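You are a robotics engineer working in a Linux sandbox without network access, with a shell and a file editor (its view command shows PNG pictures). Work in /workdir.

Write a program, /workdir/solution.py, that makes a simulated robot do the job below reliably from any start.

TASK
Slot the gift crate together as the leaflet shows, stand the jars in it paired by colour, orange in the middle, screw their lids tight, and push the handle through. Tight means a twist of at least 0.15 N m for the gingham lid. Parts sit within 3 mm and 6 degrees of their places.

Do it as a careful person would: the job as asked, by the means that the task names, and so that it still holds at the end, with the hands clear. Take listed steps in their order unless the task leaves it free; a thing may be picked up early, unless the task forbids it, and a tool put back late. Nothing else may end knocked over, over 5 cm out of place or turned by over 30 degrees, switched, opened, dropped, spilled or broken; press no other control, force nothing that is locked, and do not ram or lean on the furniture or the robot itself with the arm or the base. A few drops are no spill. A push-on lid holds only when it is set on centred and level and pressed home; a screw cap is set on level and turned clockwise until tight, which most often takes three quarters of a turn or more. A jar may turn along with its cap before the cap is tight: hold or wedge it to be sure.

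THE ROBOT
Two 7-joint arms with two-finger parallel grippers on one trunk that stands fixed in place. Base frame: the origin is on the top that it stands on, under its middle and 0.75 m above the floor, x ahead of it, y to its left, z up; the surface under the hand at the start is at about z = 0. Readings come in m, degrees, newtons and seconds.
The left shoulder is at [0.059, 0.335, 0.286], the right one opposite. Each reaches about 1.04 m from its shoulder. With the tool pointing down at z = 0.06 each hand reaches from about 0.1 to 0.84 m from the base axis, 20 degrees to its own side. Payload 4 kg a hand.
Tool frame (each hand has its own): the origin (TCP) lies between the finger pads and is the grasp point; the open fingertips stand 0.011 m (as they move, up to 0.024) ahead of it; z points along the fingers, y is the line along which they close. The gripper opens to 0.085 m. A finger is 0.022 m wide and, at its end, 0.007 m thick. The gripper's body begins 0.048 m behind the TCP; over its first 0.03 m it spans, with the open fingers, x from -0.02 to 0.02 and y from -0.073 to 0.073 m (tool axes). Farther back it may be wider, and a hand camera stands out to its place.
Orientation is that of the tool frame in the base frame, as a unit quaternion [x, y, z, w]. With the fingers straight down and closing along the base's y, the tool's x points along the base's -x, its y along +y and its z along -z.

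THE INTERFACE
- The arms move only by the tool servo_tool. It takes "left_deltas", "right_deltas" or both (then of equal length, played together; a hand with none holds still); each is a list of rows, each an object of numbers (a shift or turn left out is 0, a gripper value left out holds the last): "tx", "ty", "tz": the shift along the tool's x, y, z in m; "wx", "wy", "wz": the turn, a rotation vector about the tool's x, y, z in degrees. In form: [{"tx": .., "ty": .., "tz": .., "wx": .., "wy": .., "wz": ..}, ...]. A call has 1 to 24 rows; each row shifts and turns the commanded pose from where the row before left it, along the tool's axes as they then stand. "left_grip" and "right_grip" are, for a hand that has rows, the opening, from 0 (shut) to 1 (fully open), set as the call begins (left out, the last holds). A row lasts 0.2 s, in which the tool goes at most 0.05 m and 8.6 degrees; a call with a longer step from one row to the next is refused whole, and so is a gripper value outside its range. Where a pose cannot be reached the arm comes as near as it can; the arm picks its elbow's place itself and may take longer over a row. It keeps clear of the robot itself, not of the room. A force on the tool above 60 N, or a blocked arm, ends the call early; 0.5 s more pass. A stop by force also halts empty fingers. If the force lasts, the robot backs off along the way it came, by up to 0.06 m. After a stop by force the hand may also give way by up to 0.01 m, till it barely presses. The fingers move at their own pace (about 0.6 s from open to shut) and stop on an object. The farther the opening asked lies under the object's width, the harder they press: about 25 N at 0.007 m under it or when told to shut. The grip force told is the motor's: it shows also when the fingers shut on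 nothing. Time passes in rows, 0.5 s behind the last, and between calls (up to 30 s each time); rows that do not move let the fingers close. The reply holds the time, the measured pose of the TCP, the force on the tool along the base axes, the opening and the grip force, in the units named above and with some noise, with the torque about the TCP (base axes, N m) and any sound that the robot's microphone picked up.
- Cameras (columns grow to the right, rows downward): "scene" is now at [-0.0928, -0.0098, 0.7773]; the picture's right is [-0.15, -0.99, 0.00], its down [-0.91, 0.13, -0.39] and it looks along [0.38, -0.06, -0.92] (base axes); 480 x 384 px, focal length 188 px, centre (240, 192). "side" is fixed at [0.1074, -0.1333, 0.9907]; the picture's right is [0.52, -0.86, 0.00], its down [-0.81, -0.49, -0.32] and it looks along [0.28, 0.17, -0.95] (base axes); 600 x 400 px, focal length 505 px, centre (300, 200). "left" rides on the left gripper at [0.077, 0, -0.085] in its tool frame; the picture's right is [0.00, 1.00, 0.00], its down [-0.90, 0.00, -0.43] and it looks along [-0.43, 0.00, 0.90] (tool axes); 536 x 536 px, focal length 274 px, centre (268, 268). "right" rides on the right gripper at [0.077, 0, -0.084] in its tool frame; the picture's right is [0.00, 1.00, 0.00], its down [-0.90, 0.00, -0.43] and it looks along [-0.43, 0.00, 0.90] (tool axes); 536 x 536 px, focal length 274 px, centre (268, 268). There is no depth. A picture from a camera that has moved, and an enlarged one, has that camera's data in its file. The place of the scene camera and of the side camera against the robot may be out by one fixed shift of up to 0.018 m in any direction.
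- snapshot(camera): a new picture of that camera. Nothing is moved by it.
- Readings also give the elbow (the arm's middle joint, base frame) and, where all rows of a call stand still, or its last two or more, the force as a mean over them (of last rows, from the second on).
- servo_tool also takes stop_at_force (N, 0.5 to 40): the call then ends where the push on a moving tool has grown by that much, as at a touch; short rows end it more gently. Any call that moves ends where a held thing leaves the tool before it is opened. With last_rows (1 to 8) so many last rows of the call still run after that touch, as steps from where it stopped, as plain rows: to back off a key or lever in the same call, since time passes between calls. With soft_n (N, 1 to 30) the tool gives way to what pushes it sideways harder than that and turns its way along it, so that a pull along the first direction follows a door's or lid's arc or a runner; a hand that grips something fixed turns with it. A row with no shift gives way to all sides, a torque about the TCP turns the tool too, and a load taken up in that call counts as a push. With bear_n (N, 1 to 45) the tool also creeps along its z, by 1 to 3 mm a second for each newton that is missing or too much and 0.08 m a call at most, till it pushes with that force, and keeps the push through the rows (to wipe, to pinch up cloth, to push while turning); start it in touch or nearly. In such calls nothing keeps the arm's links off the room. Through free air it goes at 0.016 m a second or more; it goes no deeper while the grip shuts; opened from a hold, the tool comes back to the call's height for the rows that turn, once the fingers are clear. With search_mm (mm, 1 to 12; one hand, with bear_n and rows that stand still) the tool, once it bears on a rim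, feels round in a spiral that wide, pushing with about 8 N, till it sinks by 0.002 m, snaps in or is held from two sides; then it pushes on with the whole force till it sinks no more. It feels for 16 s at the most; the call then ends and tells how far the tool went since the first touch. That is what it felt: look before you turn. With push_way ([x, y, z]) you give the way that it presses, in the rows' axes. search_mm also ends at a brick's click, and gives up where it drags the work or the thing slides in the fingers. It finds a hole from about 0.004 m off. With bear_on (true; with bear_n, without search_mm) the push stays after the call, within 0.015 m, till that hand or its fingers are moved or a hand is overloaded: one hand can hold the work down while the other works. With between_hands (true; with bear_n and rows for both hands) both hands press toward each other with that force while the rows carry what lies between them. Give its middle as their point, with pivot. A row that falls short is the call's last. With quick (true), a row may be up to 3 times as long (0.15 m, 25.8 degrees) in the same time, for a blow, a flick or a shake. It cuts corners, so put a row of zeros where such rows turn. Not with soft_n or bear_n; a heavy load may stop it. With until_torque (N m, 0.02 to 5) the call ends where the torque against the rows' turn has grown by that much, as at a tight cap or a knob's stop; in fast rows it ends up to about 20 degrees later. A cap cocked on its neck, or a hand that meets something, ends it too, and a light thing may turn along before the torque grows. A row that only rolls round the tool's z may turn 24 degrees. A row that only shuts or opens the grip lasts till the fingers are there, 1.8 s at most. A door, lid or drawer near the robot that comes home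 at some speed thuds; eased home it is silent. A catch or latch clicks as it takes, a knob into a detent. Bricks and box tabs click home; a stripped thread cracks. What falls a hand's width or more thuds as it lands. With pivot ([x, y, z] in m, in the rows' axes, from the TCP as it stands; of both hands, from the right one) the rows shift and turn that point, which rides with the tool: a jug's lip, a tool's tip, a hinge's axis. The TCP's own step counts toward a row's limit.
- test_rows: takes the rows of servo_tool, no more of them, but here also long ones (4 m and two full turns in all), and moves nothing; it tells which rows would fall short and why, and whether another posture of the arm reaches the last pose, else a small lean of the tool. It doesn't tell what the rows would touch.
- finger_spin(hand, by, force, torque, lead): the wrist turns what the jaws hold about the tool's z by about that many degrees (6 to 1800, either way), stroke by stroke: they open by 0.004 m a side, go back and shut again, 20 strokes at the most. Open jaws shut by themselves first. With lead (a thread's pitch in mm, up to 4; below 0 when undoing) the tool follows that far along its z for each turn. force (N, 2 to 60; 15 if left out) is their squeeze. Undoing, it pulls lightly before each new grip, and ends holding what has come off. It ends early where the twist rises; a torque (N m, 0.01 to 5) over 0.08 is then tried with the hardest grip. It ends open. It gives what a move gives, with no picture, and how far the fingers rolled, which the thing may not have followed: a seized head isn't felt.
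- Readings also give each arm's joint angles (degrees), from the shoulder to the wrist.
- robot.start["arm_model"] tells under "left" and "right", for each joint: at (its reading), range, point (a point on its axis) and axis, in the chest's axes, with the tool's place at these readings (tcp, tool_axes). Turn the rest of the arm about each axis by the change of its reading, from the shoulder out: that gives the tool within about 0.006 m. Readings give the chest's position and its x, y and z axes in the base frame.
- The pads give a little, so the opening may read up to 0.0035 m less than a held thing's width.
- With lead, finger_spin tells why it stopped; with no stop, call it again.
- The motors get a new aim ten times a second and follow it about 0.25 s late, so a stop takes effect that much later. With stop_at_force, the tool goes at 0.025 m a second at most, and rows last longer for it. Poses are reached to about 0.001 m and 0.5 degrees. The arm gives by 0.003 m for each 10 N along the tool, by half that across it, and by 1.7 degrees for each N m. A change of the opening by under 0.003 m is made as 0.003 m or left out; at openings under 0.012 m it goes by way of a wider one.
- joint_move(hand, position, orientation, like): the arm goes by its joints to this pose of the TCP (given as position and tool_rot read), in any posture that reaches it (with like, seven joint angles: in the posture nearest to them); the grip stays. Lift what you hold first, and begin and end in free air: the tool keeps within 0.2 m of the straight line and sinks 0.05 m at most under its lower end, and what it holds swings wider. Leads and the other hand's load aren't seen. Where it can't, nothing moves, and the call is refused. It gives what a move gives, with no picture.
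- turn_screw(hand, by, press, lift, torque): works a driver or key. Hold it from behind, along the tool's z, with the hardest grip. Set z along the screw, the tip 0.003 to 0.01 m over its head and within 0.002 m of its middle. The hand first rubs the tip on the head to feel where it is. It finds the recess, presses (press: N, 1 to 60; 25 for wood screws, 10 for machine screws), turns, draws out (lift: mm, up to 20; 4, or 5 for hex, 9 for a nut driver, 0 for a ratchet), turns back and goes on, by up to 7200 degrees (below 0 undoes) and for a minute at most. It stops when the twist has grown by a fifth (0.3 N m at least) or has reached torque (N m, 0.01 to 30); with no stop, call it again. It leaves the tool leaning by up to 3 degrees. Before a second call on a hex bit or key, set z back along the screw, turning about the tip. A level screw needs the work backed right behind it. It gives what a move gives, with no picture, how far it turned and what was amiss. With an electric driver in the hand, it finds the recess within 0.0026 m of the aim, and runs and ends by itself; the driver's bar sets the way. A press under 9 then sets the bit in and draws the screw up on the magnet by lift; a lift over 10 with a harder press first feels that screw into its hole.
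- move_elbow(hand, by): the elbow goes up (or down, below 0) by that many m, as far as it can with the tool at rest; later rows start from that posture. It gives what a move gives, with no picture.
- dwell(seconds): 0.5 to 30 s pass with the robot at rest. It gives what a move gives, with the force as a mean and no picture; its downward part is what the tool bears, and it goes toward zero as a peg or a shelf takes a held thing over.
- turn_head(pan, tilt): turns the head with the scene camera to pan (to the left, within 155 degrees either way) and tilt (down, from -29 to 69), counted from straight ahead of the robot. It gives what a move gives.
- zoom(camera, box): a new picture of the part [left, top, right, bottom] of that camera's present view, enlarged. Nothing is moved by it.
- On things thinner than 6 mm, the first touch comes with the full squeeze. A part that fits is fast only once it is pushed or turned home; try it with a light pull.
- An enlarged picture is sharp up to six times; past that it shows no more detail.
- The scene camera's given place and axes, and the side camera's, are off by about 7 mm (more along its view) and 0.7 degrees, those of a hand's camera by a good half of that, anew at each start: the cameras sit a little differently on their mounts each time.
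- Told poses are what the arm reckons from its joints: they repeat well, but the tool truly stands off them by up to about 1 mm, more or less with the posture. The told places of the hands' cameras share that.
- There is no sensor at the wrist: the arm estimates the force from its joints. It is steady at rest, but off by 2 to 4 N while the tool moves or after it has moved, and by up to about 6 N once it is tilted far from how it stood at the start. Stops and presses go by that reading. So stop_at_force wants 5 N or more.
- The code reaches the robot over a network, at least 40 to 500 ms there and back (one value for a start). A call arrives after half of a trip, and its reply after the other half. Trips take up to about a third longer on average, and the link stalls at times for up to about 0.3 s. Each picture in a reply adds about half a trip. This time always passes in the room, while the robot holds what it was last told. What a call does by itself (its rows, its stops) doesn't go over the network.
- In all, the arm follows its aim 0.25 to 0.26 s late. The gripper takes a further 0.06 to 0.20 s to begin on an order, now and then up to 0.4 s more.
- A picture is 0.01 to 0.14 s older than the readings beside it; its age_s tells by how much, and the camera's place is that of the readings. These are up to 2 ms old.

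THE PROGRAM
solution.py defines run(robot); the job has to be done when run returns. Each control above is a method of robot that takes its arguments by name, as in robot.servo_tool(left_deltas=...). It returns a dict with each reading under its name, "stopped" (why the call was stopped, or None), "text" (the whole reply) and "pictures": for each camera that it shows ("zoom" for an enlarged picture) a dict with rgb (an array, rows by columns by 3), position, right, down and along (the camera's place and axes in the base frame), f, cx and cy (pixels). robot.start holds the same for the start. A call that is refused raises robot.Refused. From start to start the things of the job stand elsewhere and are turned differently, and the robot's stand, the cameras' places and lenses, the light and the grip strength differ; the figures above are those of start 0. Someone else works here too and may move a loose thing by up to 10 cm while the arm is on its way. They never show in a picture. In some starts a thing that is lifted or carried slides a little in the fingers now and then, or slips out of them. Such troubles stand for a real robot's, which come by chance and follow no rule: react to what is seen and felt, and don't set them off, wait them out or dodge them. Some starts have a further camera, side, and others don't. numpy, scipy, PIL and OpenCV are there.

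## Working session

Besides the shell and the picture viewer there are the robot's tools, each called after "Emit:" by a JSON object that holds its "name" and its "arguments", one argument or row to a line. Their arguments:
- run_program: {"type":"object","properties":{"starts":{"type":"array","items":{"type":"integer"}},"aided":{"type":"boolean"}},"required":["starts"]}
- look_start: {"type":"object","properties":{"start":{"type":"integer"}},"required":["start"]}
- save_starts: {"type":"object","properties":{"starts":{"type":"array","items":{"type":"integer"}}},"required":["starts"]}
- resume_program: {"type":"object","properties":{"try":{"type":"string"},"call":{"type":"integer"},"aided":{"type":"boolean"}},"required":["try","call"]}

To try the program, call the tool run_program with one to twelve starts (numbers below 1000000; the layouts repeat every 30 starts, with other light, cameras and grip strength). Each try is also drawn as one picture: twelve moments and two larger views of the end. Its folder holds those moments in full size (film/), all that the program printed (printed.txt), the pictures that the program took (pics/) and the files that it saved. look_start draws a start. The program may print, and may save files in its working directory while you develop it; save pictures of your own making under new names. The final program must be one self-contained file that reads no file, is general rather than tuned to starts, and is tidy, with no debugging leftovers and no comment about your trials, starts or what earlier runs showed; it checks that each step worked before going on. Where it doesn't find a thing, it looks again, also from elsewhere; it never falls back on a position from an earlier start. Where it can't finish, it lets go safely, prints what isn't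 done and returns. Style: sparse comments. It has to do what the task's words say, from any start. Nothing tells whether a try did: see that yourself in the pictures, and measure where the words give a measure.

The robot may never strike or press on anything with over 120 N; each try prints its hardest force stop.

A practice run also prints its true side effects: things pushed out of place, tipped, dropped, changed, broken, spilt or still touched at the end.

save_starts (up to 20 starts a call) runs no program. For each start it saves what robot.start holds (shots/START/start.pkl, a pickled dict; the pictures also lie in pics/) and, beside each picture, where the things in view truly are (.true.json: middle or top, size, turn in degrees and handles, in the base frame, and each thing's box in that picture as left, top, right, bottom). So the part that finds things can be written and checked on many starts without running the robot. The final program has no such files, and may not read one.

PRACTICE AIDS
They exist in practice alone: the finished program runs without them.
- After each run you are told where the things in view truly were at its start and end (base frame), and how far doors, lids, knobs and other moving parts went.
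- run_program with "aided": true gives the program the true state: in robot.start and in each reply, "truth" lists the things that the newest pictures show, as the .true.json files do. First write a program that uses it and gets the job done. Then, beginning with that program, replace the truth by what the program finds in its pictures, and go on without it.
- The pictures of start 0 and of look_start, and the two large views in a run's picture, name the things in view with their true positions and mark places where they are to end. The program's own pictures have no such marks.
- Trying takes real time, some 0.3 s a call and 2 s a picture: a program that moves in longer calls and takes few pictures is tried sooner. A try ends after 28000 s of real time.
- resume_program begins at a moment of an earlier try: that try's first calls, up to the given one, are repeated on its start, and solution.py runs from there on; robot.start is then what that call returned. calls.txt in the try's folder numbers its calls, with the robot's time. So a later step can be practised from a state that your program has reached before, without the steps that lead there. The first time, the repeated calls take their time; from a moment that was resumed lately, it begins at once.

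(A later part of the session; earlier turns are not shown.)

View /workdir/v/m.png

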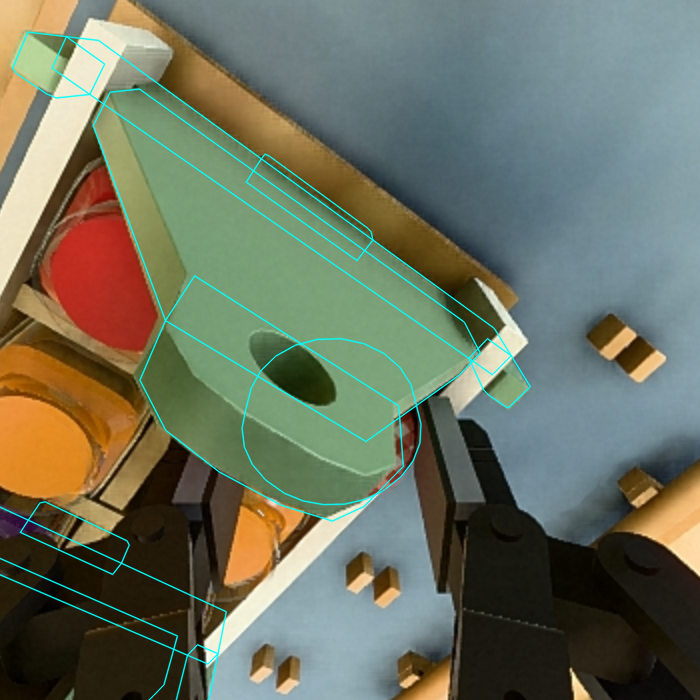

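```bash
cd /workdir; ls; wc -l src/*.py; cat src/a_geom.py
```

```text
pics
runs
shots
solution.py
src
start0
tools
v
   380 src/a_geom.py
   194 src/b_fit.py
    51 src/base0.py
   350 src/c_find.py
   138 src/d_arm.py
    81 src/dev_motion.py
   159 src/e_plan.py
   551 src/f_job.py
    18 src/run_hand.py
    26 src/run_survey.py
    70 src/z_debug.py
  2018 total
from functools import cached_property, lru_cache

import cv2
import numpy as np
from scipy.optimize import least_squares
from scipy.spatial import ConvexHull
from scipy.spatial.transform import Rotation

MM = 1e-3
DOWN = np.diag([-1.0, 1.0, -1.0])
UP = np.array([0.0, 0.0, 1.0])
MAT = 9 * MM
LEAD = 4.5 * MM
LID_WIDTH, LID_RELEASE = 42 * MM, 48 * MM


class Trouble(Exception):
    pass


# ---------------------------------------------------------------- geometry

def rot(axis, degrees):
    R, angle, k = np.eye(3), np.radians(degrees), 'xyz'.index(axis)
    R[k - 2, k - 2] = R[k - 1, k - 1] = np.cos(angle)
    R[k - 1, k - 2], R[k - 2, k - 1] = np.sin(angle), -np.sin(angle)
    return R


def spin(vector):
    return Rotation.from_rotvec(vector).as_matrix()


def spin_of(R):
    return Rotation.from_matrix(R).as_rotvec()


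def pose(p=(0, 0, 0), R=np.eye(3)):
    T = np.eye(4)
    T[:3, :3], T[:3, 3] = R, p
    return T


def inverse(T):
    return pose(-T[:3, :3].T @ T[:3, 3], T[:3, :3].T)


def apply(T, points):
    return np.asarray(points, float) @ T[:3, :3].T + T[:3, 3]


def unit(v):
    return v / np.maximum(np.linalg.norm(v, axis=-1, keepdims=True), 1e-12)


def wrap(angle, period=360.0):
    return (angle + period / 2) % period - period / 2


def heading(v):
    return np.degrees(np.arctan2(v[1], v[0]))


def angle_between(a, b):
    return np.degrees(np.arccos(np.clip(unit(a) @ unit(b), -1, 1)))


def facing(yaw, pitch=0.0, roll=0.0):
    return rot('z', yaw) @ rot('y', pitch) @ rot('x', roll) @ DOWN


def frame_of(stance):
    return pose(stance[:3], facing(*stance[3:]))


def angles_of(R, near):
    M = R @ DOWN
    return np.array([near + wrap(heading(M[:, 0]) - near), -np.degrees(np.arcsin(np.clip(M[2, 0], -1, 1))),
                     heading(M[2, [2, 1]])])


def apart(A, B):
    """The distance and the angle between two poses."""
    cosine = (np.trace(A[:3, :3].T @ B[:3, :3]) - 1) / 2
    return np.linalg.norm(A[:3, 3] - B[:3, 3]), np.degrees(np.arccos(np.clip(cosine, -1, 1)))


def close_to(A, B, distance, degrees):
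    return all(np.less(apart(A, B), (distance, degrees)))


def shifted(T, shift, R=np.eye(3)):
    """A pose moved along the base's axes and turned about its own origin."""
    return pose(T[:3, 3] + shift, R @ T[:3, :3])


def x_up(T):
    """The pose turned about its z so that its x points as far up as it can."""
    return T @ pose(R=rot('z', heading(T[2, :2])))


class Solid:
    """A union of convex pieces, each given by its corners."""

    def __init__(self, pieces):
        self.pieces = [np.asarray(piece, float) for piece in pieces]
        self.planes = [np.unique(ConvexHull(piece).equations.round(7), axis=0) for piece in self.pieces]
        self.corners = np.vstack(self.pieces)
        self.reach = np.linalg.norm(self.corners, axis=1).max()

    @cached_property
    def skin(self):
        """Points along the edges of the pieces."""
        points = []
        for piece in self.pieces:
            for a, b in {(min(i, j), max(i, j)) for face in ConvexHull(piece).simplices for i, j in zip(face, np.roll(face, 1))}:
                points.append(np.linspace(piece[a], piece[b], min(int(np.linalg.norm(piece[a] - piece[b]) / 0.005), 30) + 2))
        points = np.vstack(points)
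        return points[np.unique(np.round(points / 0.002), axis=0, return_index=True)[1]]

    def distance(self, points):
        return np.min([(points @ eq[:, :3].T + eq[:, 3]).max(1) for eq in self.planes], axis=0)

    def hides(self, points, eye, grow):
        hidden = np.zeros(len(points), bool)
        for eq in self.planes:
            at_point = points @ eq[:, :3].T + eq[:, 3] - grow
            slope = eq[:, :3] @ eye + eq[:, 3] - grow - at_point
            cross = -at_point / np.where(np.abs(slope) < 1e-12, 1e-12, slope)
            enter = np.where(slope <= -1e-12, cross, 0).max(1)
            leave = np.where(slope > -1e-12, cross, 1).min(1)
            hidden |= np.maximum(enter, 0) < np.minimum(leave, 1)
        return hidden


def gap(a, A, b, B, within):
    """The distance between two posed solids, as far as it is less than within."""
    pairs = [(a, b, inverse(B) @ A), (b, a, inverse(A) @ B)]
    for one, other, T in pairs:
        corners = apply(T, one.corners)
        if (corners.min(0) > other.corners.max(0) + within).any() or (corners.max(0) < other.corners.min(0) - within).any():
            return within
    least = within
    for one, other, T in pairs:
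        points = apply(T, one.skin)
        points = points[((points > other.corners.min(0) - within) & (points < other.corners.max(0) + within)).all(1)]
        least = other.distance(points).min(initial=least)
    return least


def extrude(polygon, thickness):
    return np.array([(x, y, z) for y in (-thickness / 2, thickness / 2) for x, z in polygon], float)


def box(x, y, z):
    return np.array([(a, b, c) for a in x for b in y for c in z], float)


def panel(x0, x1, z0, z1, top=0.0, bottom=0.0):
    lower = [(x0, z0 + bottom), (x0 + bottom, z0), (x1 - bottom, z0), (x1, z0 + bottom)]
    upper = [(x1, z1 - top), (x1 - top, z1), (x0 + top, z1), (x0, z1 - top)]
    return (lower if bottom else lower[1:3]) + (upper if top else upper[1:3])


def both_sides(polygon):
    return [polygon, [(-x, z) for x, z in reversed(polygon)]]


def ring(radius, z, count=32):
    a = np.arange(count) * 2 * np.pi / count
    return np.c_[radius * np.cos(a), radius * np.sin(a), np.full(count, z)]


def rounded_square(half, corner, z, count=32):
    circle = ring(1.15 * half, 0, count)
    core = np.clip(circle, corner - half, half - corner)
    return core + corner * unit(circle - core) + [0, 0, z]


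class Plate(Solid):
    """A flat part: x along it, y through it, z up, origin in its middle. Outlines are in mm, anticlockwise."""

    def __init__(self, name, polygons, thickness=8.0, hole=None):
        every = np.vstack(polygons)
        centre = (every.min(0) + every.max(0)) / 2
        polygons = [(np.array(p, float) - centre) * MM for p in polygons]
        self.name, self.thickness, self.tint = name, thickness * MM, shade
        self.length, self.height = np.ptp(every, axis=0) * MM
        self.turns = [np.eye(3), rot('z', 180)]
        super().__init__([extrude(p, self.thickness) for p in polygons])
        rows = []
        across = np.array([0.0, 1.0, 0.0])
        for polygon in polygons:
            a = np.insert(polygon, 1, 0, axis=1)
            b = np.roll(a, -1, axis=0)
            span = np.linalg.norm(b - a, axis=1)
            way = unit(b - a)
            out = np.cross(across, way)
            for k in range(len(a)):
                line = a[k] + np.outer(np.arange(0.25 * MM, span[k], 0.5 * MM), way[k])
                free = np.r_[0, self.distance(line + 0.3 * MM * out[k]) > 0, 0]
                for i, j in np.flatnonzero(np.diff(free)).reshape(-1, 2):
                    size = (j - i) * 0.5 * MM
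                    count = int(np.ceil(size / (9 * MM)))
                    for n in range(count * (size > 3 * MM)):
                        middle = a[k] + way[k] * (i * 0.5 * MM + size * (n + 0.5) / count)
                        for s in (-1, 1):
                            rows.append([*(middle + across * s * self.thickness / 2), *(way[k] * size / count * 0.35),
                                         *(across * s), *out[k], 20 * MM, self.thickness])
                beside = [a[k] + 0.5 * MM * way[k] + 0.3 * MM * out[k], a[k] - 0.5 * MM * way[k - 1] + 0.3 * MM * out[k - 1]]
                if (self.distance(np.array(beside)) > 0).all():
                    rows.append([*a[k], *(across * self.thickness * 0.3), *out[k - 1], *out[k], span[k - 1], span[k]])
        if hole:
            self.hole = np.array([0, 0, (hole[0] - centre[1]) * MM])
            for out in ring(1, 0, 12)[:, [0, 2, 1]]:
                for s in (-1, 1):
                    rows.append([*(self.hole + out * hole[1] * MM + across * s * self.thickness / 2),
                                 *(np.cross(across, out) * MM), *(across * s), *(across * s), 20 * MM, -20 * MM])
        rows = np.array(rows)
        self.middles, self.halves = rows[:, :3], rows[:, 3:6]
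        self.normals, self.widths = rows[:, 6:12].reshape(-1, 2, 3), rows[:, 12:]
        lengthwise = np.abs(unit(self.halves)[:, 0]) > 0.9
        self.groups = np.where(lengthwise, self.middles[:, 2] > 0, 3 + np.round(self.middles[:, 0] / self.length * 2 * 0.7))

    def edges(self, view, T):
        """Visible edge stubs: middles, half lengths, the sign of the tint's step (0 for any) and groups."""
        eye = apply(inverse(T), view.eye)
        sight = eye - self.middles
        cosine = np.einsum('nkj,nj->nk', self.normals, unit(sight))
        pixels = self.widths * cosine * view.f / np.linalg.norm(sight, axis=1)[:, None]
        outline = (pixels.max(1) > 0) & (pixels.min(1) <= 0) & (cosine.max(1) > 0)
        crease = (pixels.min(1) > 2.5) & (np.einsum('nj,nj->n', *self.normals.transpose(1, 0, 2)) < 0.9)
        keep = np.flatnonzero(outline | crease)
        keep = keep[~self.hides(self.middles[keep], eye, -0.05 * MM)]
        return apply(T, self.middles[keep]), self.halves[keep] @ T[:3, :3].T, np.zeros(len(keep)), self.groups[keep]


class Round(Solid):
    """A turned part about z, origin in its middle, seen by its silhouette and by loops on top. Sizes in mm."""

    def __init__(self, name, pieces, tint, silhouette=None, loops=(), screen=None, folds=1, marks=np.zeros((0, 8))):
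        super().__init__([piece * MM for piece in pieces])
        self.name, self.tint, self.silhouette, self.marks = name, tint, silhouette, marks
        self.loops = [(points * MM, sign) for points, sign in loops]
        self.screen = None if screen is None else Solid([screen * MM])
        self.height = np.ptp(self.corners[:, 2])
        self.turns = [rot('z', 360 * k / folds) for k in range(folds)]

    def edges(self, view, T):
        eye = apply(inverse(T), view.eye)
        rows = [self.marks]
        for number, (points, sign) in enumerate(self.loops):
            sight = unit(eye - points)
            keep = sight[:, 2] > 0.3
            if self.screen:
                keep &= ~self.screen.hides(points, eye, 0)
            if self.silhouette is not None:
                keep &= (sight * unit(points * [1, 1, 0])).sum(1) > 0.2
            halves = (np.roll(points, -1, axis=0) - np.roll(points, 1, axis=0)) * 0.17
            rows.append(np.c_[points, halves, np.full(len(points), sign), np.full(len(points), number)][keep])
        if self.silhouette is not None:
            pixels = view.project(apply(T, self.corners))
            order = cv2.convexHull(pixels.astype(np.float32), clockwise=True, returnPoints=False)[:, 0]
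            for a, b in zip(self.corners[order], self.corners[np.roll(order, -1)]):
                count = int(np.ceil(np.linalg.norm(b - a) / (9 * MM)))
                middles = a + np.outer((np.arange(count) + 0.5) / count, b - a)
                group = 4 + (np.sign(a[2]) if count == 1 and self.height > 0.1 else 0)
                rows.append(np.c_[middles, np.tile([*((b - a) / count * 0.35), self.silhouette, group], (count, 1))])
        rows = np.vstack(rows)
        return apply(T, rows[:, :3]), rows[:, 3:6] @ T[:3, :3].T, rows[:, 6], rows[:, 7]


def checks(size, radius, z):
    """Edge stubs of a gingham pattern with a corner in the middle, in the form that Round keeps them."""
    cells = [(k, (j + 0.5) * size) for k in range(-6, 7) for j in range(-6, 6) if (j + k) % 2 and np.hypot(k, j + 0.5) * size < radius]
    rows = np.array([row for k, v in cells for row in ((k * size, v, z, 0, 0.3 * size, 0, (-1) ** k, 2),
                                                       (v, k * size, z, -0.3 * size, 0, 0, (-1) ** k, 3))])
    return rows * ([MM] * 6 + [1, 1])


def shade(rgb):
    lab = cv2.cvtColor(cv2.GaussianBlur(rgb, (0, 0), 0.6) / 255, cv2.COLOR_RGB2Lab)
    return lab * np.float32([1.0, 1.3, 1.3])


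def redness(rgb):
    r, g, b = cv2.split(cv2.GaussianBlur(rgb, (0, 0), 0.6))
    return 0.15 * np.maximum((r - g) - 1.2 * np.abs(g - b), -20)


def rosiness(rgb):
    r, g, _ = cv2.split(cv2.GaussianBlur(rgb, (0, 0), 0.6))
    return 45 * (r - g) / (r + g + 20)


def reddish(rgb):
    return cv2.morphologyEx(np.clip(redness(rgb), 0, 1), cv2.MORPH_CLOSE, np.ones((5, 5)))


def hue_mask(low, high, saturation, value=(0.1, 2.0)):
    def mask(rgb):
        h, s, v = cv2.split(cv2.cvtColor(cv2.GaussianBlur(rgb, (0, 0), 0.8) / 255, cv2.COLOR_RGB2HSV))
        return ((h - low) % 360 <= high - low) & (s >= saturation[0]) & (s < saturation[1]) & (v > value[0]) & (v < value[1])
    return mask


def plain(rgb):
    return rgb


GREEN, BLUE = hue_mask(65, 165, (0.1, 0.55)), hue_mask(175, 240, (0.1, 0.7))
WHITE = hue_mask(0, 360, (0, 0.17), (0.45, 2.0))
JAMS = {'cherry': hue_mask(-20, 12, (0.5, 2)), 'apricot': hue_mask(14, 45, (0.35, 2)), 'grape': hue_mask(245, 320, (0.3, 2))}

END = Plate('end', [panel(-20, 20, 0, 11, bottom=1.5), panel(-70, 70, 11, 30),
                    *both_sides(panel(60.5, 70, 30, 49, top=1.5)),
                    [(-51.5, 30), (51.5, 30), (51.5, 49), (17.3, 104), (-17.3, 104), (-51.5, 49)],
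                    [(-17.3, 104), (17.3, 104), (16, 118.7), (11, 124.2), (4, 126), (-4, 126), (-11, 124.2), (-16, 118.7)]],
            hole=(111, 6.5))
SIDE = Plate('side', [panel(-98, 98, 19, 38), panel(-79.5, 79.5, 0, 19, bottom=1.5),
                      *both_sides(panel(88.5, 98, 0, 19, bottom=1.5))])
LONG = Plate('long divider', [panel(-79, 79, 0, 15), panel(-23.5, 23.5, 15, 30, top=1.5),
                              *both_sides(panel(32.5, 79, 15, 30, top=1.5))])
SHORT = Plate('short divider', [panel(-51, 51, 15, 30), *both_sides(panel(4.5, 51, 0, 15, bottom=1.5))])
BASE = Plate('base', [panel(-79.5, 79.5, -70, 70), *both_sides(panel(88.5, 100, -70, 70)),
                      *both_sides(panel(79.5, 88.5, 20.5, 70)), *both_sides(panel(79.5, 88.5, -70, -20.5))], 12.0)

JAR = Round('jar', [np.vstack([rounded_square(22, 7.5, z, 16) for z in (-26, 11)] + [ring(18, 16, 16)]),
                    np.vstack([ring(18, 16, 16), ring(18, 26, 16)])], shade,
            loops=[(ring(16.4, 21.4, 24), 0), (rounded_square(20.5, 7, 10, 32), 0)],
            screen=np.vstack([ring(18.5, 14, 16), ring(18.5, 20, 16)]), folds=4)
LID = Round('lid', [np.vstack([ring(21.3, -5.5, 24), ring(21.3, 3.7, 24), ring(20, 5.5, 24)])], redness,
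            silhouette=1, loops=[(ring(19.5, 5.5, 24), -1)], folds=24)
GINGHAM = Round('lid', [LID.corners / MM], rosiness, silhouette=1, marks=checks(3.25, 18, 5.5))
HANDLE = Round('handle', [np.vstack([ring(r, z * s, 16) for r, z in ((6, 98.5), (5, 99.5)) for s in (-1, 1)])], shade, silhouette=0)


# ---------------------------------------------------------------- gripper

def linkage(opening):
    """The finger's joint (y, z in mm, tool frame) for an opening in m."""
    y = opening / 2 / MM + 7.6
    return y, -77.0 + np.sqrt(57.15 ** 2 - (y - 12.7) ** 2)


def tip_reach(opening):
    return (linkage(opening)[1] + 44.6) * MM


def bar(a, b, radius, half_width):
    disc = ring(radius, 0, 8)[:, :2]
    return np.array([(x, y, z) for x in (-half_width, half_width) for y, z in np.vstack([disc + a, disc + b])])


@lru_cache(None)
def gripper_at(millimetres, whole):
    inner = millimetres / 2
    y, z = linkage(millimetres * MM)
    tip = z + 44.6
    swing = np.arcsin((y - 12.7) / 57.15)
    knuckle = np.array([30.6, -82.5]) + 31.7 * np.array([np.sin(swing + 0.97), np.cos(swing + 0.97)])
    outer = np.array([y + 17.7, z - 6.2])
    finger = [box((-11, 11), (inner, inner + 6.5), (tip - 37.5, tip)),
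              box((-7.5, 7.5), (inner + 6.5, inner + 12.8), (z, tip - 6.3)),
              bar((y, z), outer, 6.2, 13.5), bar(outer, knuckle, 6.2, 13.5), bar(knuckle, (30.6, -82.5), 7, 6),
              bar((y, z), (12.7, -77), 6.2, 13.5), bar((0.7 * y + 3.8, 0.7 * z - 23), (12.7, -77), 6.2, 19.5)]
    palm = np.vstack([box((-15, 15), (-21, 21), (-47, -48)), box((-15, 15), (-42, 42), (-78, -100))])
    behind = [np.vstack([ring(39, -95, 12), ring(39, -150, 12)]), np.vstack([ring(52, -150, 12), ring(52, -340, 12)]),
              box((-56, -29), (-13, 13), (-135, -79)), box((60, 96), (-15, 15), (-116, -79)),
              box((35, 70), (-8, 8), (-122, -98)), box((0, 75), (-48, 48), (-182, -150))]
    return Solid([p * MM for p in finger + [p * [1, -1, 1] for p in finger] + [palm] + behind * whole])


def fingers(opening):
    """The part of a hand that its own camera sees."""
    return gripper_at(round(opening / MM), False)


def hand(opening):
    return gripper_at(round(opening / MM), True)
```

```bash
cd /workdir; cat src/b_fit.py
```

```text
# ---------------------------------------------------------------- pictures and model fitting

class Mount:
    """How a hand camera truly sits, relative to where it is told to be, and its white balance."""

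    def __init__(self):
        self.error, self.gain = np.eye(4), np.ones(3, np.float32)


def camera_pose(picture):
    axes = np.array([picture['right'], picture['down'], picture['along']], float).T
    return pose(picture['position'], Rotation.from_matrix(axes).as_matrix())


class View:
    def __init__(self, picture, mount, tool, opening, blockers=()):
        self.rgb = np.ascontiguousarray(picture['rgb'][..., :3]).astype(np.float32)
        self.told = camera_pose(picture)
        self.f, self.centre = picture['f'], np.array([picture['cx'], picture['cy']]) - 0.5
        self.size = np.array(self.rgb.shape[1::-1])
        self.mount, self.tool, self.opening, self.blockers = mount, tool, opening, blockers
        self.layers = {}

    @property
    def frame(self):
        return self.told @ self.mount.error

    @property
    def eye(self):
        return self.frame[:3, 3]

    def project(self, points):
        local = apply(inverse(self.frame), points)
        return self.centre + self.f * local[..., :2] / np.maximum(local[..., 2:], 1e-3)

    def on_level(self, pixels, z):
        rays = np.insert((np.asarray(pixels, float) - self.centre) / self.f, 2, 1, axis=-1) @ self.frame[:3, :3].T
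        return self.eye + rays * (z - self.eye[2]) / np.minimum(rays[..., 2:], -1e-3)

    def sees(self, points, others=(), border=4):
        pixels = self.project(points)
        seen = ((pixels > border) & (pixels < self.size - 1 - border)).all(1)
        solids = [(fingers(self.opening), self.tool, 0.8 * MM)] + [(s, T, 1.5 * MM) for s, T in self.blockers]
        for solid, T, grow in solids + [(s, T, -0.2 * MM) for s, T in others]:
            if seen.any():
                back = inverse(T)
                seen[seen] = ~solid.hides(apply(back, points[seen]), apply(back, self.eye), grow)
        return seen

    def uncovered(self):
        """1 where the picture shows the room rather than the gripper."""
        if 'uncovered' not in self.layers:
            mask = np.zeros(self.rgb.shape[:2], np.uint8)
            mask[2:-2, 2:-2] = 1
            for piece in fingers(self.opening).pieces:
                cv2.fillConvexPoly(mask, cv2.convexHull(self.project(apply(self.tool, piece)).astype(np.int32)), 0)
            self.layers['uncovered'] = cv2.erode(mask, np.ones((9, 9))).astype(np.float32)
        return self.layers['uncovered']

    def sharpness(self, points):
        """Pixels to the millimetre on a level surface at these points."""
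        sight = self.eye - points
        return self.f * MM * np.maximum(sight[..., 2], 0) / (sight ** 2).sum(-1)

    def layer(self, function):
        key = (function, *self.mount.gain)
        if key not in self.layers:
            self.layers[key] = function(self.rgb * self.mount.gain).astype(np.float32).reshape(*self.rgb.shape[:2], -1)
        return self.layers[key]


def sample(image, pixels):
    maps = pixels.reshape(len(pixels), -1, 2).astype(np.float32)
    values = cv2.remap(image, maps, None, cv2.INTER_LINEAR, borderMode=cv2.BORDER_REPLICATE)
    return values.reshape(*pixels.shape[:-1], -1)


def find_edges(view, model, T, reach, others=()):
    """Match the model's visible edges to the picture within reach pixels."""
    points, halves, sign, group = model.edges(view, T)
    if len(points):
        along = (view.project(points + halves) - view.project(points - halves)) / 2
        keep = view.sees(points, others) & (np.linalg.norm(along, axis=1) > 0.5)
        points, along, sign, group = points[keep], along[keep], sign[keep], group[keep]
    if not len(points):
        return None
    pixels = view.project(points)
    normal = unit(along[:, ::-1] * [1, -1])
    steps = np.arange(-np.ceil(reach * 2) - 2, np.ceil(reach * 2) + 3) / 2
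    grid = (pixels[:, None, None] + steps[:, None, None] * normal[:, None, None]
            + np.linspace(-1, 1, 5)[:, None] * along[:, None, None])
    profile = sample(view.layer(model.tint), grid).mean(2)
    slope = profile[:, 2:] - profile[:, :-2]
    strength = np.where(sign[:, None] == 0, np.linalg.norm(slope, axis=2), slope[..., 0] * sign[:, None])
    left, middle, right = strength[:, :-2], strength[:, 1:-1], strength[:, 2:]
    offsets = steps[2:-2]
    merit = np.where((middle >= left) & (middle > right), np.sqrt(np.maximum(middle, 0)), 0)
    best = np.argmax(merit * np.exp(-0.7 * (offsets / reach) ** 2), axis=1)
    rows = np.arange(len(points))
    a, b, c = left[rows, best], middle[rows, best], right[rows, best]
    shift = offsets[best] + 0.25 * np.clip((a - c) / np.minimum(a - 2 * b + c, -1e-6), -1, 1)
    weight = np.clip((merit[rows, best] ** 2 - 0.7) / 2.5, 0, 1)
    return dict(points=points, normal=normal, target=pixels + shift[:, None] * normal, shift=shift, weight=weight,
                group=group)


def fit(model, T, views, free, reach=(6, 4, 2.5, 1.5, 1.5), others=(), axes=np.eye(3), mount=None):
    """Refine a pose on edges. free: expected error along and about the axes, in mm and degrees.

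    With a mount, the camera's seat is refined too. Returns the pose and the share of edges that agree with it."""
    sigma = np.maximum(np.r_[np.array(free[:3]) * MM, np.radians(free[3:])], 1e-7)
    if mount:
        sigma = np.r_[sigma, [5 * MM] * 3, [0.01] * 3]
    start, T = T, T.copy()
    for pixels in reach:
        found = [(view, find_edges(view, model, T, pixels, others)) for view in views]
        found = [(view, e, apply(inverse(T), e['points'])) for view, e in found if e]
        if not found:
            return T, 0.0
        for _ in range(3):
            state = np.r_[(T[:3, 3] - start[:3, 3]) @ axes, spin_of(T[:3, :3] @ start[:3, :3].T) @ axes]
            if mount:
                state = np.r_[state, mount.error[:3, 3], spin_of(mount.error[:3, :3])]
            normal, push = np.diag(sigma ** -2), -state / sigma ** 2
            for view, e, local in found:
                frame, points = view.frame, apply(T, local)
                seen = apply(inverse(frame), points)
                miss = ((view.project(points) - e['target']) * e['normal']).sum(1)
                pull = np.c_[e['normal'], -(e['normal'] * seen[:, :2]).sum(1) / seen[:, 2]] * view.f / seen[:, 2:]
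                world = pull @ frame[:3, :3].T
                J = np.c_[world @ axes, np.cross(points - T[:3, 3], world) @ axes]
                if mount:
                    J = np.c_[J, -pull, -np.cross(seen, pull)]
                weight = e['weight'] / (1 + (miss / (0.3 * pixels)) ** 2) ** 2 / (0.4 * pixels) ** 2
                normal, push = normal + J.T @ (J * weight[:, None]), push - J.T @ (miss * weight)
            step = np.linalg.solve(normal, push)
            T = pose(T[:3, 3] + axes @ step[:3], spin(axes @ step[3:6]) @ T[:3, :3])
            if mount:
                mount.error = mount.error @ pose(step[6:9], spin(step[9:]))
    return T, agreement(model, T, views, others)


def best_fit(model, T, views, free, others=(), axes=np.eye(3), enough=0.8):
    """A fit that also tries poses round about as long as the agreement is less than enough."""
    def fit_from(start):
        return fit(model, start, views, free, (5, 4, 3, 2, 1.5, 1.5), others, axes)

    best = fit_from(T)
    nudges = [(k, sign * free[k]) for k in range(6) for sign in (-1, 1) if free[k] > 1.5]
    for _ in range(3):
        if best[1] >= enough or not nudges:
            break
        better = max((fit_from(shifted(best[0], axes[:, k] * size * MM) if k < 3 else
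                               shifted(best[0], 0, spin(axes[:, k - 3] * np.radians(size)))) for k, size in nudges),
                     key=lambda found: found[1])
        if better[1] < best[1] + 0.02:
            break
        best = better
    return best


def agreement(model, T, views, others=()):
    """How well the pictures bear out the model's edges, 0 to 1. Every group of edges has a say."""
    found = [e for e in (find_edges(view, model, T, 2.0, others) for view in views) if e]
    if not found:
        return 0.0
    marks = np.concatenate([e['weight'] * np.exp(-0.5 * e['shift'] ** 2) for e in found])
    groups = np.concatenate([e['group'] for e in found])
    means = [(marks[groups == g].sum() + 0.5) / (np.sum(groups == g) + 1) for g in np.unique(groups)]
    return np.exp(np.mean(np.log(means))) * min(1, len(marks) / 12)


def weave(view, T, others=()):
    """How far the checks on a lid are turned against its pose, within a quarter turn."""
    grid = np.mgrid[-16:17, -16:17].reshape(2, -1).T * MM
    grid = np.insert(grid[np.hypot(*grid.T) < 16.5 * MM], 2, LID.height / 2, axis=1)
    grid = grid[view.sees(apply(T, grid), others)]
    if len(grid) < 200:
        return None
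    values = sample(view.layer(redness), view.project(apply(T, grid)))[:, 0]
    along = grid @ ring(1, 0, 240)[:120].T
    waves = [np.abs((values - values.mean()) @ np.exp(2j * np.pi * along / period)) for period in np.arange(5.6, 7.5, 0.3) * MM]
    return wrap(1.5 * np.argmax(np.reshape(np.max(waves, axis=0), (2, 60)).prod(0)), 90)


def fit_checks(T, views, free, others=(), axes=np.eye(3), turns=(0, 90, 180, 270)):
    """Fit a lid by its checks, which may lie four ways round unless its turn is known."""
    yaw = next((yaw for yaw in (weave(view, T, others) for view in views) if yaw is not None), None)
    if yaw is None:
        return T, 0.0
    return max((fit(GINGHAM, T @ pose(R=rot('z', yaw + turn)), views, free, (5, 4, 3, 2, 1.5, 1.5), others, axes)
                for turn in turns), key=lambda found: found[1])
```

```bash
cd /workdir; cat src/c_find.py
```

```text
# ---------------------------------------------------------------- finding things

class Chart:
    """Pictures laid over a surface and merged. Rows run along x, columns along y."""

    def __init__(self, views, centre, half, level, cell=1.5 * MM):
        self.cell, self.low = cell, np.asarray(centre[:2]) - half
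        flat = np.indices(np.round(2 * np.asarray(half) / cell).astype(int)).transpose(1, 2, 0) * cell + self.low
        self.points = np.dstack([flat, level(flat) * np.ones(flat.shape[:2])]).astype(np.float32)
        self.sources = []
        for view in views:
            pixels = view.project(self.points).astype(np.float32)
            weight = sample(view.uncovered(), pixels)[..., 0] * np.minimum(view.sharpness(self.points), 1.2) ** 2
            if weight.max() > 0.05:
                self.sources.append((view, pixels, weight[..., None].astype(np.float32)))
        self.weight = sum((weight for _, _, weight in self.sources), np.full((*flat.shape[:2], 1), 0.1, np.float32))

    def mean(self, tint, treat=lambda values: values):
        return sum(treat(sample(view.layer(tint), pixels)) * weight for view, pixels, weight in self.sources) / self.weight

    def grain(self):
        """Edge strength as a vector at twice the angle of the step, so that both senses add up."""
        def doubled(lab):
            gx, gy = cv2.Sobel(lab, -1, 0, 1, scale=0.25), cv2.Sobel(lab, -1, 1, 0, scale=0.25)
            xx, yy, xy = (cv2.transform(p, np.ones((1, 3))) for p in (gx * gx, gy * gy, gx * gy))
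            return np.dstack([xx - yy, 2 * xy]) / (xx + yy + 30)[..., None]
        return self.mean(shade, doubled) + np.zeros(2, np.float32)

    def peaks(self, score, apart, count):
        size = 2 * int(apart / self.cell) + 1
        cells = np.argwhere((score >= cv2.dilate(score, np.ones((size, size)))) & (score > 0))
        cells = cells[np.argsort(-score[tuple(cells.T)])[:count]]
        return [self.points[i, j].astype(float) for i, j in cells]

    def discs(self, radius):
        n = int(radius / self.cell) + 3
        x, y = np.mgrid[-n:n + 1, -n:n + 1]
        band, angle = np.exp(-(np.hypot(x, y) - radius / self.cell) ** 2), 2 * np.arctan2(y, x)
        cosine, sine = cv2.split(self.grain())
        return (cv2.filter2D(cosine, -1, band * np.cos(angle)) + cv2.filter2D(sine, -1, band * np.sin(angle))) / band.sum()

    def rectangles(self, length, width, count):
        """The best places and headings for an outline of this size."""
        grain, (rows, columns) = self.grain(), self.weight.shape[:2]
        a, b, size = length / self.cell / 2, width / self.cell / 2, int(np.hypot(rows, columns))
        found = []
        for yaw in np.arange(0, 180, np.degrees(2 / a)):
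            turn = rot('z', yaw)[:2, :2]
            origin = np.array([rows, columns]) / 2 - turn @ [size / 2, size / 2]
            field = cv2.warpAffine(grain @ np.float32([np.cos(np.radians(2 * yaw)), np.sin(np.radians(2 * yaw))]),
                                   np.c_[turn, origin][::-1], (size, size), flags=cv2.INTER_LINEAR | cv2.WARP_INVERSE_MAP)
            along, ends = cv2.blur(-field, (int(a) | 1, 1)), cv2.blur(field, (1, max(int(1.6 * b), 2) | 1))
            i, j = int(round(a)), int(round(b))
            sides = [along[j + dv:size - j + dv, i + du:size - i + du] for dv in (-j, j) for du in (-i // 2, i // 2)]
            weakest = np.minimum(ends[j:-j, :-2 * i], ends[j:-j, 2 * i:])
            score = np.maximum(np.minimum.reduce(sides), 0) * np.maximum(weakest, 0)
            for _ in range(4):
                _, best, _, (u, v) = cv2.minMaxLoc(score)
                cv2.circle(score, (u, v), 12, 0, -1)
                found.append((best, self.low + self.cell * (origin + turn @ [u + i, v + j]), yaw))
        kept = []
        for best, place, yaw in sorted(found, key=lambda entry: -entry[0]):
            if best > 0.002 and len(kept) < count and not any(
                    np.linalg.norm(place - p) < 0.012 and abs(wrap(yaw - y, 180)) < 12 for p, y in kept):
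                kept.append((place, yaw))
        return kept


def base_pose(x, y, yaw, z=MAT + BASE.thickness / 2):
    return pose([x, y, z], rot('z', yaw) @ rot('x', 90))


def find_base(view, centre, half):
    chart = Chart([view], centre, half, lambda _: MAT + BASE.thickness, 2 * MM)
    fits = [fit(BASE, base_pose(*place, yaw), [view], (8, 8, 8, 3, 3, 4), reach=(first, 6, 4, 2.5, 1.5, 1.5))
            for place, yaw in chart.rectangles(BASE.length, BASE.height, 3) for first in (6, 14)]
    return max(fits + [(None, 0.0)], key=lambda found: found[1])


def calibrate(views, rough):
    """Find the camera's true seat and white balance from several views of the base, and the base's pose."""
    mount, corners = views[0].mount, box((-0.1, 0.1), (0.006,), (-0.07, 0.07))
    views = [view for view in views if view.sees(apply(rough, corners)).sum() >= 3]

    def misses(x):
        mount.error = pose(x[:3], spin(x[3:6]))
        points = apply(base_pose(*x[6:]), corners)
        return np.concatenate([x[:3] * 60, x[3:6] * 30] + [(view.project(points) - seen).ravel() for view, seen in sightings])

    x = np.r_[np.zeros(6), rough[:2, 3], heading(rough[:3, 0])]
    for least in (0.7, 0.8):
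        sightings = []
        for view in views:
            T, score = find_base(view, rough[:2, 3], (0.15, 0.15))
            if score > least:
                turned = pose(R=rot('y', 0 if T[:3, 0] @ rough[:3, 0] > 0 else 180))
                sightings.append((view, view.project(apply(T @ turned, corners))))
        if len(sightings) < 4:
            return rough, 0.0
        x = least_squares(misses, x, x_scale='jac', loss='soft_l1', f_scale=0.5).x
        misses(x)
    T, score = fit(BASE, base_pose(*x[6:]), views, (5, 5, 0.3, 0.1, 0.1, 2), reach=(3, 2, 1.5, 1.5), mount=mount)
    beside = apply(T, box((-0.135, -0.12, 0.12, 0.135), (-0.006,), np.linspace(-0.06, 0.06, 7)))
    felt = np.vstack([sample(view.rgb, view.project(beside[view.sees(beside)])) for view in views])
    gain = np.array([118, 140, 160]) / np.median(felt, axis=0)
    mount.gain = (gain / gain.max()).astype(np.float32)
    return T, score


class Thing:
    """Something on the table. Once it is part of the crate, seat is its pose in the crate's frame."""

    def __init__(self, model, T, score=1.0):
        self.model, self.T, self.score = model, T, score
        self.jam = self.seat = None

    @property
    def place(self):
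        return self.T[:3, 3]

    def overlaps(self, other):
        core = self.model.skin[::7] * 0.7
        inside = other.model.distance(apply(inverse(other.T) @ self.T, np.vstack([core, core / 2]))) < 1 * MM
        return inside.mean() > 0.15


class Crate:
    """The plates that stand in the crate so far, as one model."""

    def __init__(self, parts):
        self.parts, self.tint = parts, shade

    def edges(self, view, T):
        found = []
        for number, part in enumerate(self.parts):
            points, halves, sign, group = part.model.edges(view, T @ part.seat)
            seen = view.sees(points, [(other.model, T @ other.seat) for other in self.parts if other is not part])
            found.append((points[seen], halves[seen], sign[seen], np.full(seen.sum(), number)))
        return [np.concatenate(column) for column in zip(*found)]


class Room:
    """What is known of the table: the tray, the leaflet, the crate's frame and the things."""

    def __init__(self, views, base):
        self.frame = pose([*base[:2, 3], 0], rot('z', wrap(heading(base[:3, 0]) - 90, 180)))
        self.things = [Thing(BASE, base)]
        self.things[0].seat = base_pose(0, 0, 90)
        self.centre, self.half = np.r_[base[0, 3] + 0.05, base[1, 3]], np.array([0.3, 0.46])
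        chart = Chart(views, self.centre, self.half + [0.08, 0], lambda _: MAT, 3 * MM)
        outline = largest_patch(chart.mean(BLUE)[..., 0] > 0.45)
        if outline is None:
            raise Trouble('the tray is not to be seen')
        middle, size, angle = cv2.minAreaRect((chart.low + outline * chart.cell).astype(np.float32))
        self.tray, self.tray_half = pose([*middle, 0], rot('z', angle)), (np.array(size) + chart.cell) / 2 + 7 * MM
        self.leaflet = self.find_leaflet(views)
        self.fixtures = [Thing(Solid([box((-1, 1), (-1, 1), (-0.1, 0))]), np.eye(4)),
                         Thing(Solid([box(*np.outer(self.tray_half, (-1, 1)), (-0.1, MAT - 0.5 * MM))]), self.tray)]
        self.fixtures += [self.leaflet] if self.leaflet else []

    def find_leaflet(self, views):
        chart = Chart(views, self.centre + [0.22, 0], (0.14, 0.38), lambda _: 0.0, 2 * MM)
        white = (chart.mean(WHITE)[..., 0] > 0.4) & (self.beyond_tray(chart.points) > 0)
        outline = largest_patch(cv2.morphologyEx(white.astype(np.uint8), cv2.MORPH_OPEN, np.ones((2, 2))))
        if outline is None or np.ptp(outline[:, 1]) * chart.cell < 0.15:
            return None
        points = chart.low + outline * chart.cell
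        depths = [(points @ rot('z', yaw)[:2, :2], yaw) for yaw in np.arange(-25, 25, 0.5)]
        local, yaw = max(depths, key=lambda entry: np.sum(entry[0][:, 0] < np.percentile(entry[0][:, 0], 2) + 3 * MM))
        front = np.percentile(local[:, 0], 2)
        foot = local[local[:, 0] < front + 0.012, 1]
        tent = [(x, y, z) for y in (foot.min(), foot.max()) for x, z in ((front, 0), (front + 0.115, 0.28), (front + 0.25, 0))]
        return Thing(Solid([tent]), pose(R=rot('z', yaw)))

    def beyond_tray(self, points):
        local = (points[..., :2] - self.tray[:2, 3]) @ self.tray[:2, :2]
        return (np.abs(local) - self.tray_half).max(-1)

    def floor(self, points, ease=0.012):
        return MAT * np.clip(0.5 - self.beyond_tray(points) / (2 * ease), 0, 1)

    def others(self, *but):
        return [(thing.model, thing.T) for thing in self.things if thing not in but]

    def guesses(self, model, lying, views, centre, half):
        """Poses worth testing; each entry lists the turns that one place may have."""
        def chart(height, cell=1.5 * MM):
            return Chart(views, centre, half, lambda points: self.floor(points) + height, cell)

        def at(place, height, yaws, R=np.eye(3)):
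            return [pose([*place[:2], self.floor(place) + height], rot('z', yaw) @ R) for yaw in yaws]

        def patches(chart, tint, radius, count):
            return chart.peaks(cv2.GaussianBlur(chart.mean(tint), (0, 0), radius / chart.cell), 0.018, count)

        many = 12 if np.prod(half) > 0.03 else 5
        if model is JAR:
            tops = chart(47.4 * MM)
            return [at(p, 26 * MM, range(0, 90, 10)) for p in tops.peaks(tops.discs(16.4 * MM), 0.018, many + 2)]
        if model is LID:
            return [at(p, 5.5 * MM, [0]) for p in patches(chart(8 * MM, 2 * MM), reddish, 0.011, 2 * many)]
        if model is HANDLE:
            return [at(p, z, [yaw], rot('y', 90)) for z in (14 * MM, 6 * MM)[lying:lying + 1]
                    for p, yaw in chart(z).rectangles(0.199, 0.012, many // 2)]
        if model is END and not lying:
            return [at(p, 63 * MM, range(0, 180, 8)) for z in (0.118, 0.09)
                    for p in patches(chart(z, 2 * MM), GREEN, 0.006, many // 2)]
        if model is END:
            return [[T @ pose([0, 0, 0.014]) for T in at(p, 4 * MM, range(0, 360, 8), rot('x', 90))]
                    for p in patches(chart(8 * MM, 3 * MM), GREEN, 0.03, 3)]
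        if lying:
            return [at(p, 4 * MM, [yaw + turn], rot('x', 90)) for p, yaw in
                    chart(8 * MM).rectangles(model.length, model.height, many // 2) for turn in (0, 180)]
        return [at(p, model.height / 2, [yaw]) for p, yaw in chart(model.height).rectangles(model.length, 8 * MM, many)]

    def nearby(self, model, T, but):
        return [(m, P) for m, P in self.others(*but) if np.linalg.norm(P[:2, 3] - T[:2, 3]) < m.reach + model.reach + 0.04]

    def measure(self, model, T, views, but=(), enough=0.0):
        """Fit a model near a pose, on the views that show it best."""
        views, near = best_views(views, apply(T, model.corners[::3]), 4), self.nearby(model, T, but)
        thing = Thing(model, *best_fit(model, T, views, (4.5, 4.5, 4.5, 8, 8, 8), near, T[:3, :3], enough))
        if model is LID and thing.score > 0.25:
            thing.T, thing.score = fit_checks(thing.T, views, (3, 3, 4, 10, 10, 3), near)
        if model is HANDLE:
            thing.T = x_up(thing.T)
        elif isinstance(model, Round):
            self.settle(thing, views, near)
        self.judge(thing, views)
        return thing

    def measure_lid(self, lid, views):
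        """Measure a lid whose pose, with its turn, is nearly known."""
        return Thing(LID, *fit_checks(lid.T, views, (2, 2, 2.5, 6, 6, 3), self.nearby(LID, lid.T, [lid]), turns=[0]))

    def settle(self, thing, views, near):
        """Stand a jar or lid level on what is under it, if the pictures agree."""
        on_base = BASE.distance(apply(inverse(self.things[0].T), [[*thing.place[:2], MAT + 6 * MM]]))[0] < 0
        z = MAT * (self.beyond_tray(thing.place) < 0) + BASE.thickness * on_base + thing.model.height / 2
        if abs(thing.place[2] - z) < 0.008 and angle_between(thing.T[:3, 2], UP) < 8 and thing.score > 0.4:
            eye = np.mean([view.eye for view in views], axis=0)
            place = eye + (thing.place - eye) * (z - eye[2]) / (thing.place[2] - eye[2])
            T, score = fit(GINGHAM if thing.model is LID else JAR, pose(place, rot('z', heading(thing.T[:3, 0]))), views,
                           (3, 3, 0, 0, 0, 6), (3, 2, 1.5, 1.5), near)
            if score > thing.score - 0.25:
                thing.T, thing.score = T, max(score, thing.score)

    def search(self, model, views, count, centre=None, half=None, but=()):
        """Find up to count more things of this kind than the room holds."""
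        centre, half = (self.centre, self.half) if centre is None else (centre, np.array([half, half]))
        known = [thing for thing in self.things if thing not in but]

        def distinct(things, least, most):
            kept = []
            for thing in sorted(things, key=lambda thing: -thing.score):
                if thing.score > least and len(kept) < most and not any(map(thing.overlaps, known + kept)):
                    kept.append(thing)
            return kept

        tried = []
        for lying in (0, 1)[:1 if model in (JAR, LID) else 2]:
            fresh = []
            for poses in self.guesses(model, lying, views, centre, half):
                guess = Thing(model, poses[0])
                if not any(guess.overlaps(thing) for thing in known if thing.model is not BASE):
                    if len(poses) > 1:
                        best = best_views(views, apply(guess.T, model.corners[::3]), 3)
                        guess.T = max(poses, key=lambda T: fit(model, T, best, (4, 4, 1, 1, 1, 3), reach=(4,))[1])
                    fresh.append(self.measure(model, guess.T, views, but))
            tried += [thing if thing.score > 0.72 else self.measure(model, thing.T, views, but, 0.72)
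                      for thing in distinct(fresh, 0.25, count + 1)]
            if len(distinct(tried, 0.7, count)) == count:
                break
        LOG.extend((model.name, 0, t.place.round(3), round(t.score, 2), t.jam, t.T) for t in tried)  # dbg
        return distinct(tried, 0.55, count)

    def track(self, thing, views):
        """Measure a loose thing again, or find it nearby if it was moved. Forgets a thing that isn't found."""
        seen = self.measure(thing.model, thing.T, views, [thing], 0.72)
        if seen.score < 0.55 or seen.jam != thing.jam:
            found = self.search(thing.model, views[-1:], 2, thing.place[:2], 0.16, [thing])
            seen = next((other for other in found if other.jam == thing.jam), None)
        if seen:
            thing.T, thing.score = seen.T, seen.score
        else:
            self.things.remove(thing)
        return seen is not None

    def track_crate(self, views):
        crate = Crate([thing for thing in self.things if thing.seat is not None and isinstance(thing.model, Plate)])

        def fit_from(place, yaw):
            return fit(crate, pose([*place[:2], 0], rot('z', yaw)), views, (4, 4, 1.5, 0.2, 0.2, 2), (8, 5, 3, 2, 1.5, 1.5),
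                       self.others(*crate.parts))

        yaw = heading(self.frame[:3, 0])
        frame, score = fit_from(self.frame[:2, 3], yaw)
        if score < 0.55:
            chart = Chart(views, self.frame[:2, 3], (0.24, 0.24), lambda _: MAT + BASE.thickness, 2 * MM)
            starts = [(place, yaw + wrap(turn - 90 - yaw, 180)) for place, turn in chart.rectangles(BASE.length, BASE.height, 4)]
            starts += [(self.frame[:3, 3] + shift, yaw) for shift in ring(0.008, 0, 6)]
            frame, score = max([(frame, score)] + [fit_from(*start) for start in starts], key=lambda found: found[1])
        trace('crate', score, frame)  # dbg
        if score < 0.45:
            return False
        self.frame = frame
        for thing in self.things:
            if thing.seat is not None:
                thing.T = frame @ thing.seat
        return True

    def unswept(self, points, views):
        """The share of these points that stand over the mat and that no view shows to be clear, as beside a rack."""
        doubtful = (self.beyond_tray(points) < -0.012) & (points[:, 2] < MAT + 0.014)
        for view in views:
            doubtful &= ~(view.sees(points) & (sample(view.layer(BLUE), view.project(points))[:, 0] > 0.5))
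        return doubtful.mean()

    def share(self, tint, points, views):
        values = [(sample(view.layer(tint), view.project(points[seen])).mean(), seen.mean() * view.sharpness(points[0]) ** 2)
                  for view in views for seen in [view.sees(points)] if seen.any()]
        return np.average([v for v, _ in values], weights=[w for _, w in values]) if values else 0.0

    def judge(self, thing, views):
        """Mark down a fit whose colours are wrong or that stands where nothing can."""
        if self.leaflet and self.leaflet.model.distance(apply(inverse(self.leaflet.T), thing.place[None]))[0] < 0:
            thing.score = 0.0
        if thing.model is JAR:
            top = apply(thing.T, np.vstack([ring(r, 0.022, 8) for r in (0.006, 0.012)]))
            shares = {jam: self.share(mask, top, views) for jam, mask in JAMS.items()}
            thing.jam = max(shares, key=shares.get)
            thing.score *= min(1, shares[thing.jam] / 0.3)
        elif thing.model is END:
            thing.score *= min(1, self.share(GREEN, apply(thing.T, box((-0.02, 0, 0.02), (0,), (-0.03, 0, 0.03))), views) / 0.6)


def best_views(views, points, count):
    """The views of one camera that show these points best."""
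    merit = {view: view.sharpness(points.mean(0)) * view.sees(points).mean() for view in views}
    ranked = sorted(views, key=merit.get, reverse=True)
    return max(([view for view in ranked if view.mount is mount][:count] for mount in {view.mount for view in views}),
               key=lambda chosen: sum(merit[view] for view in chosen))


def largest_patch(mask):
    outlines = cv2.findContours(mask.astype(np.uint8), cv2.RETR_EXTERNAL, cv2.CHAIN_APPROX_NONE)[0]
    return max(outlines, key=cv2.contourArea)[:, 0, ::-1] if outlines else None
LOG = []  # dbg
```

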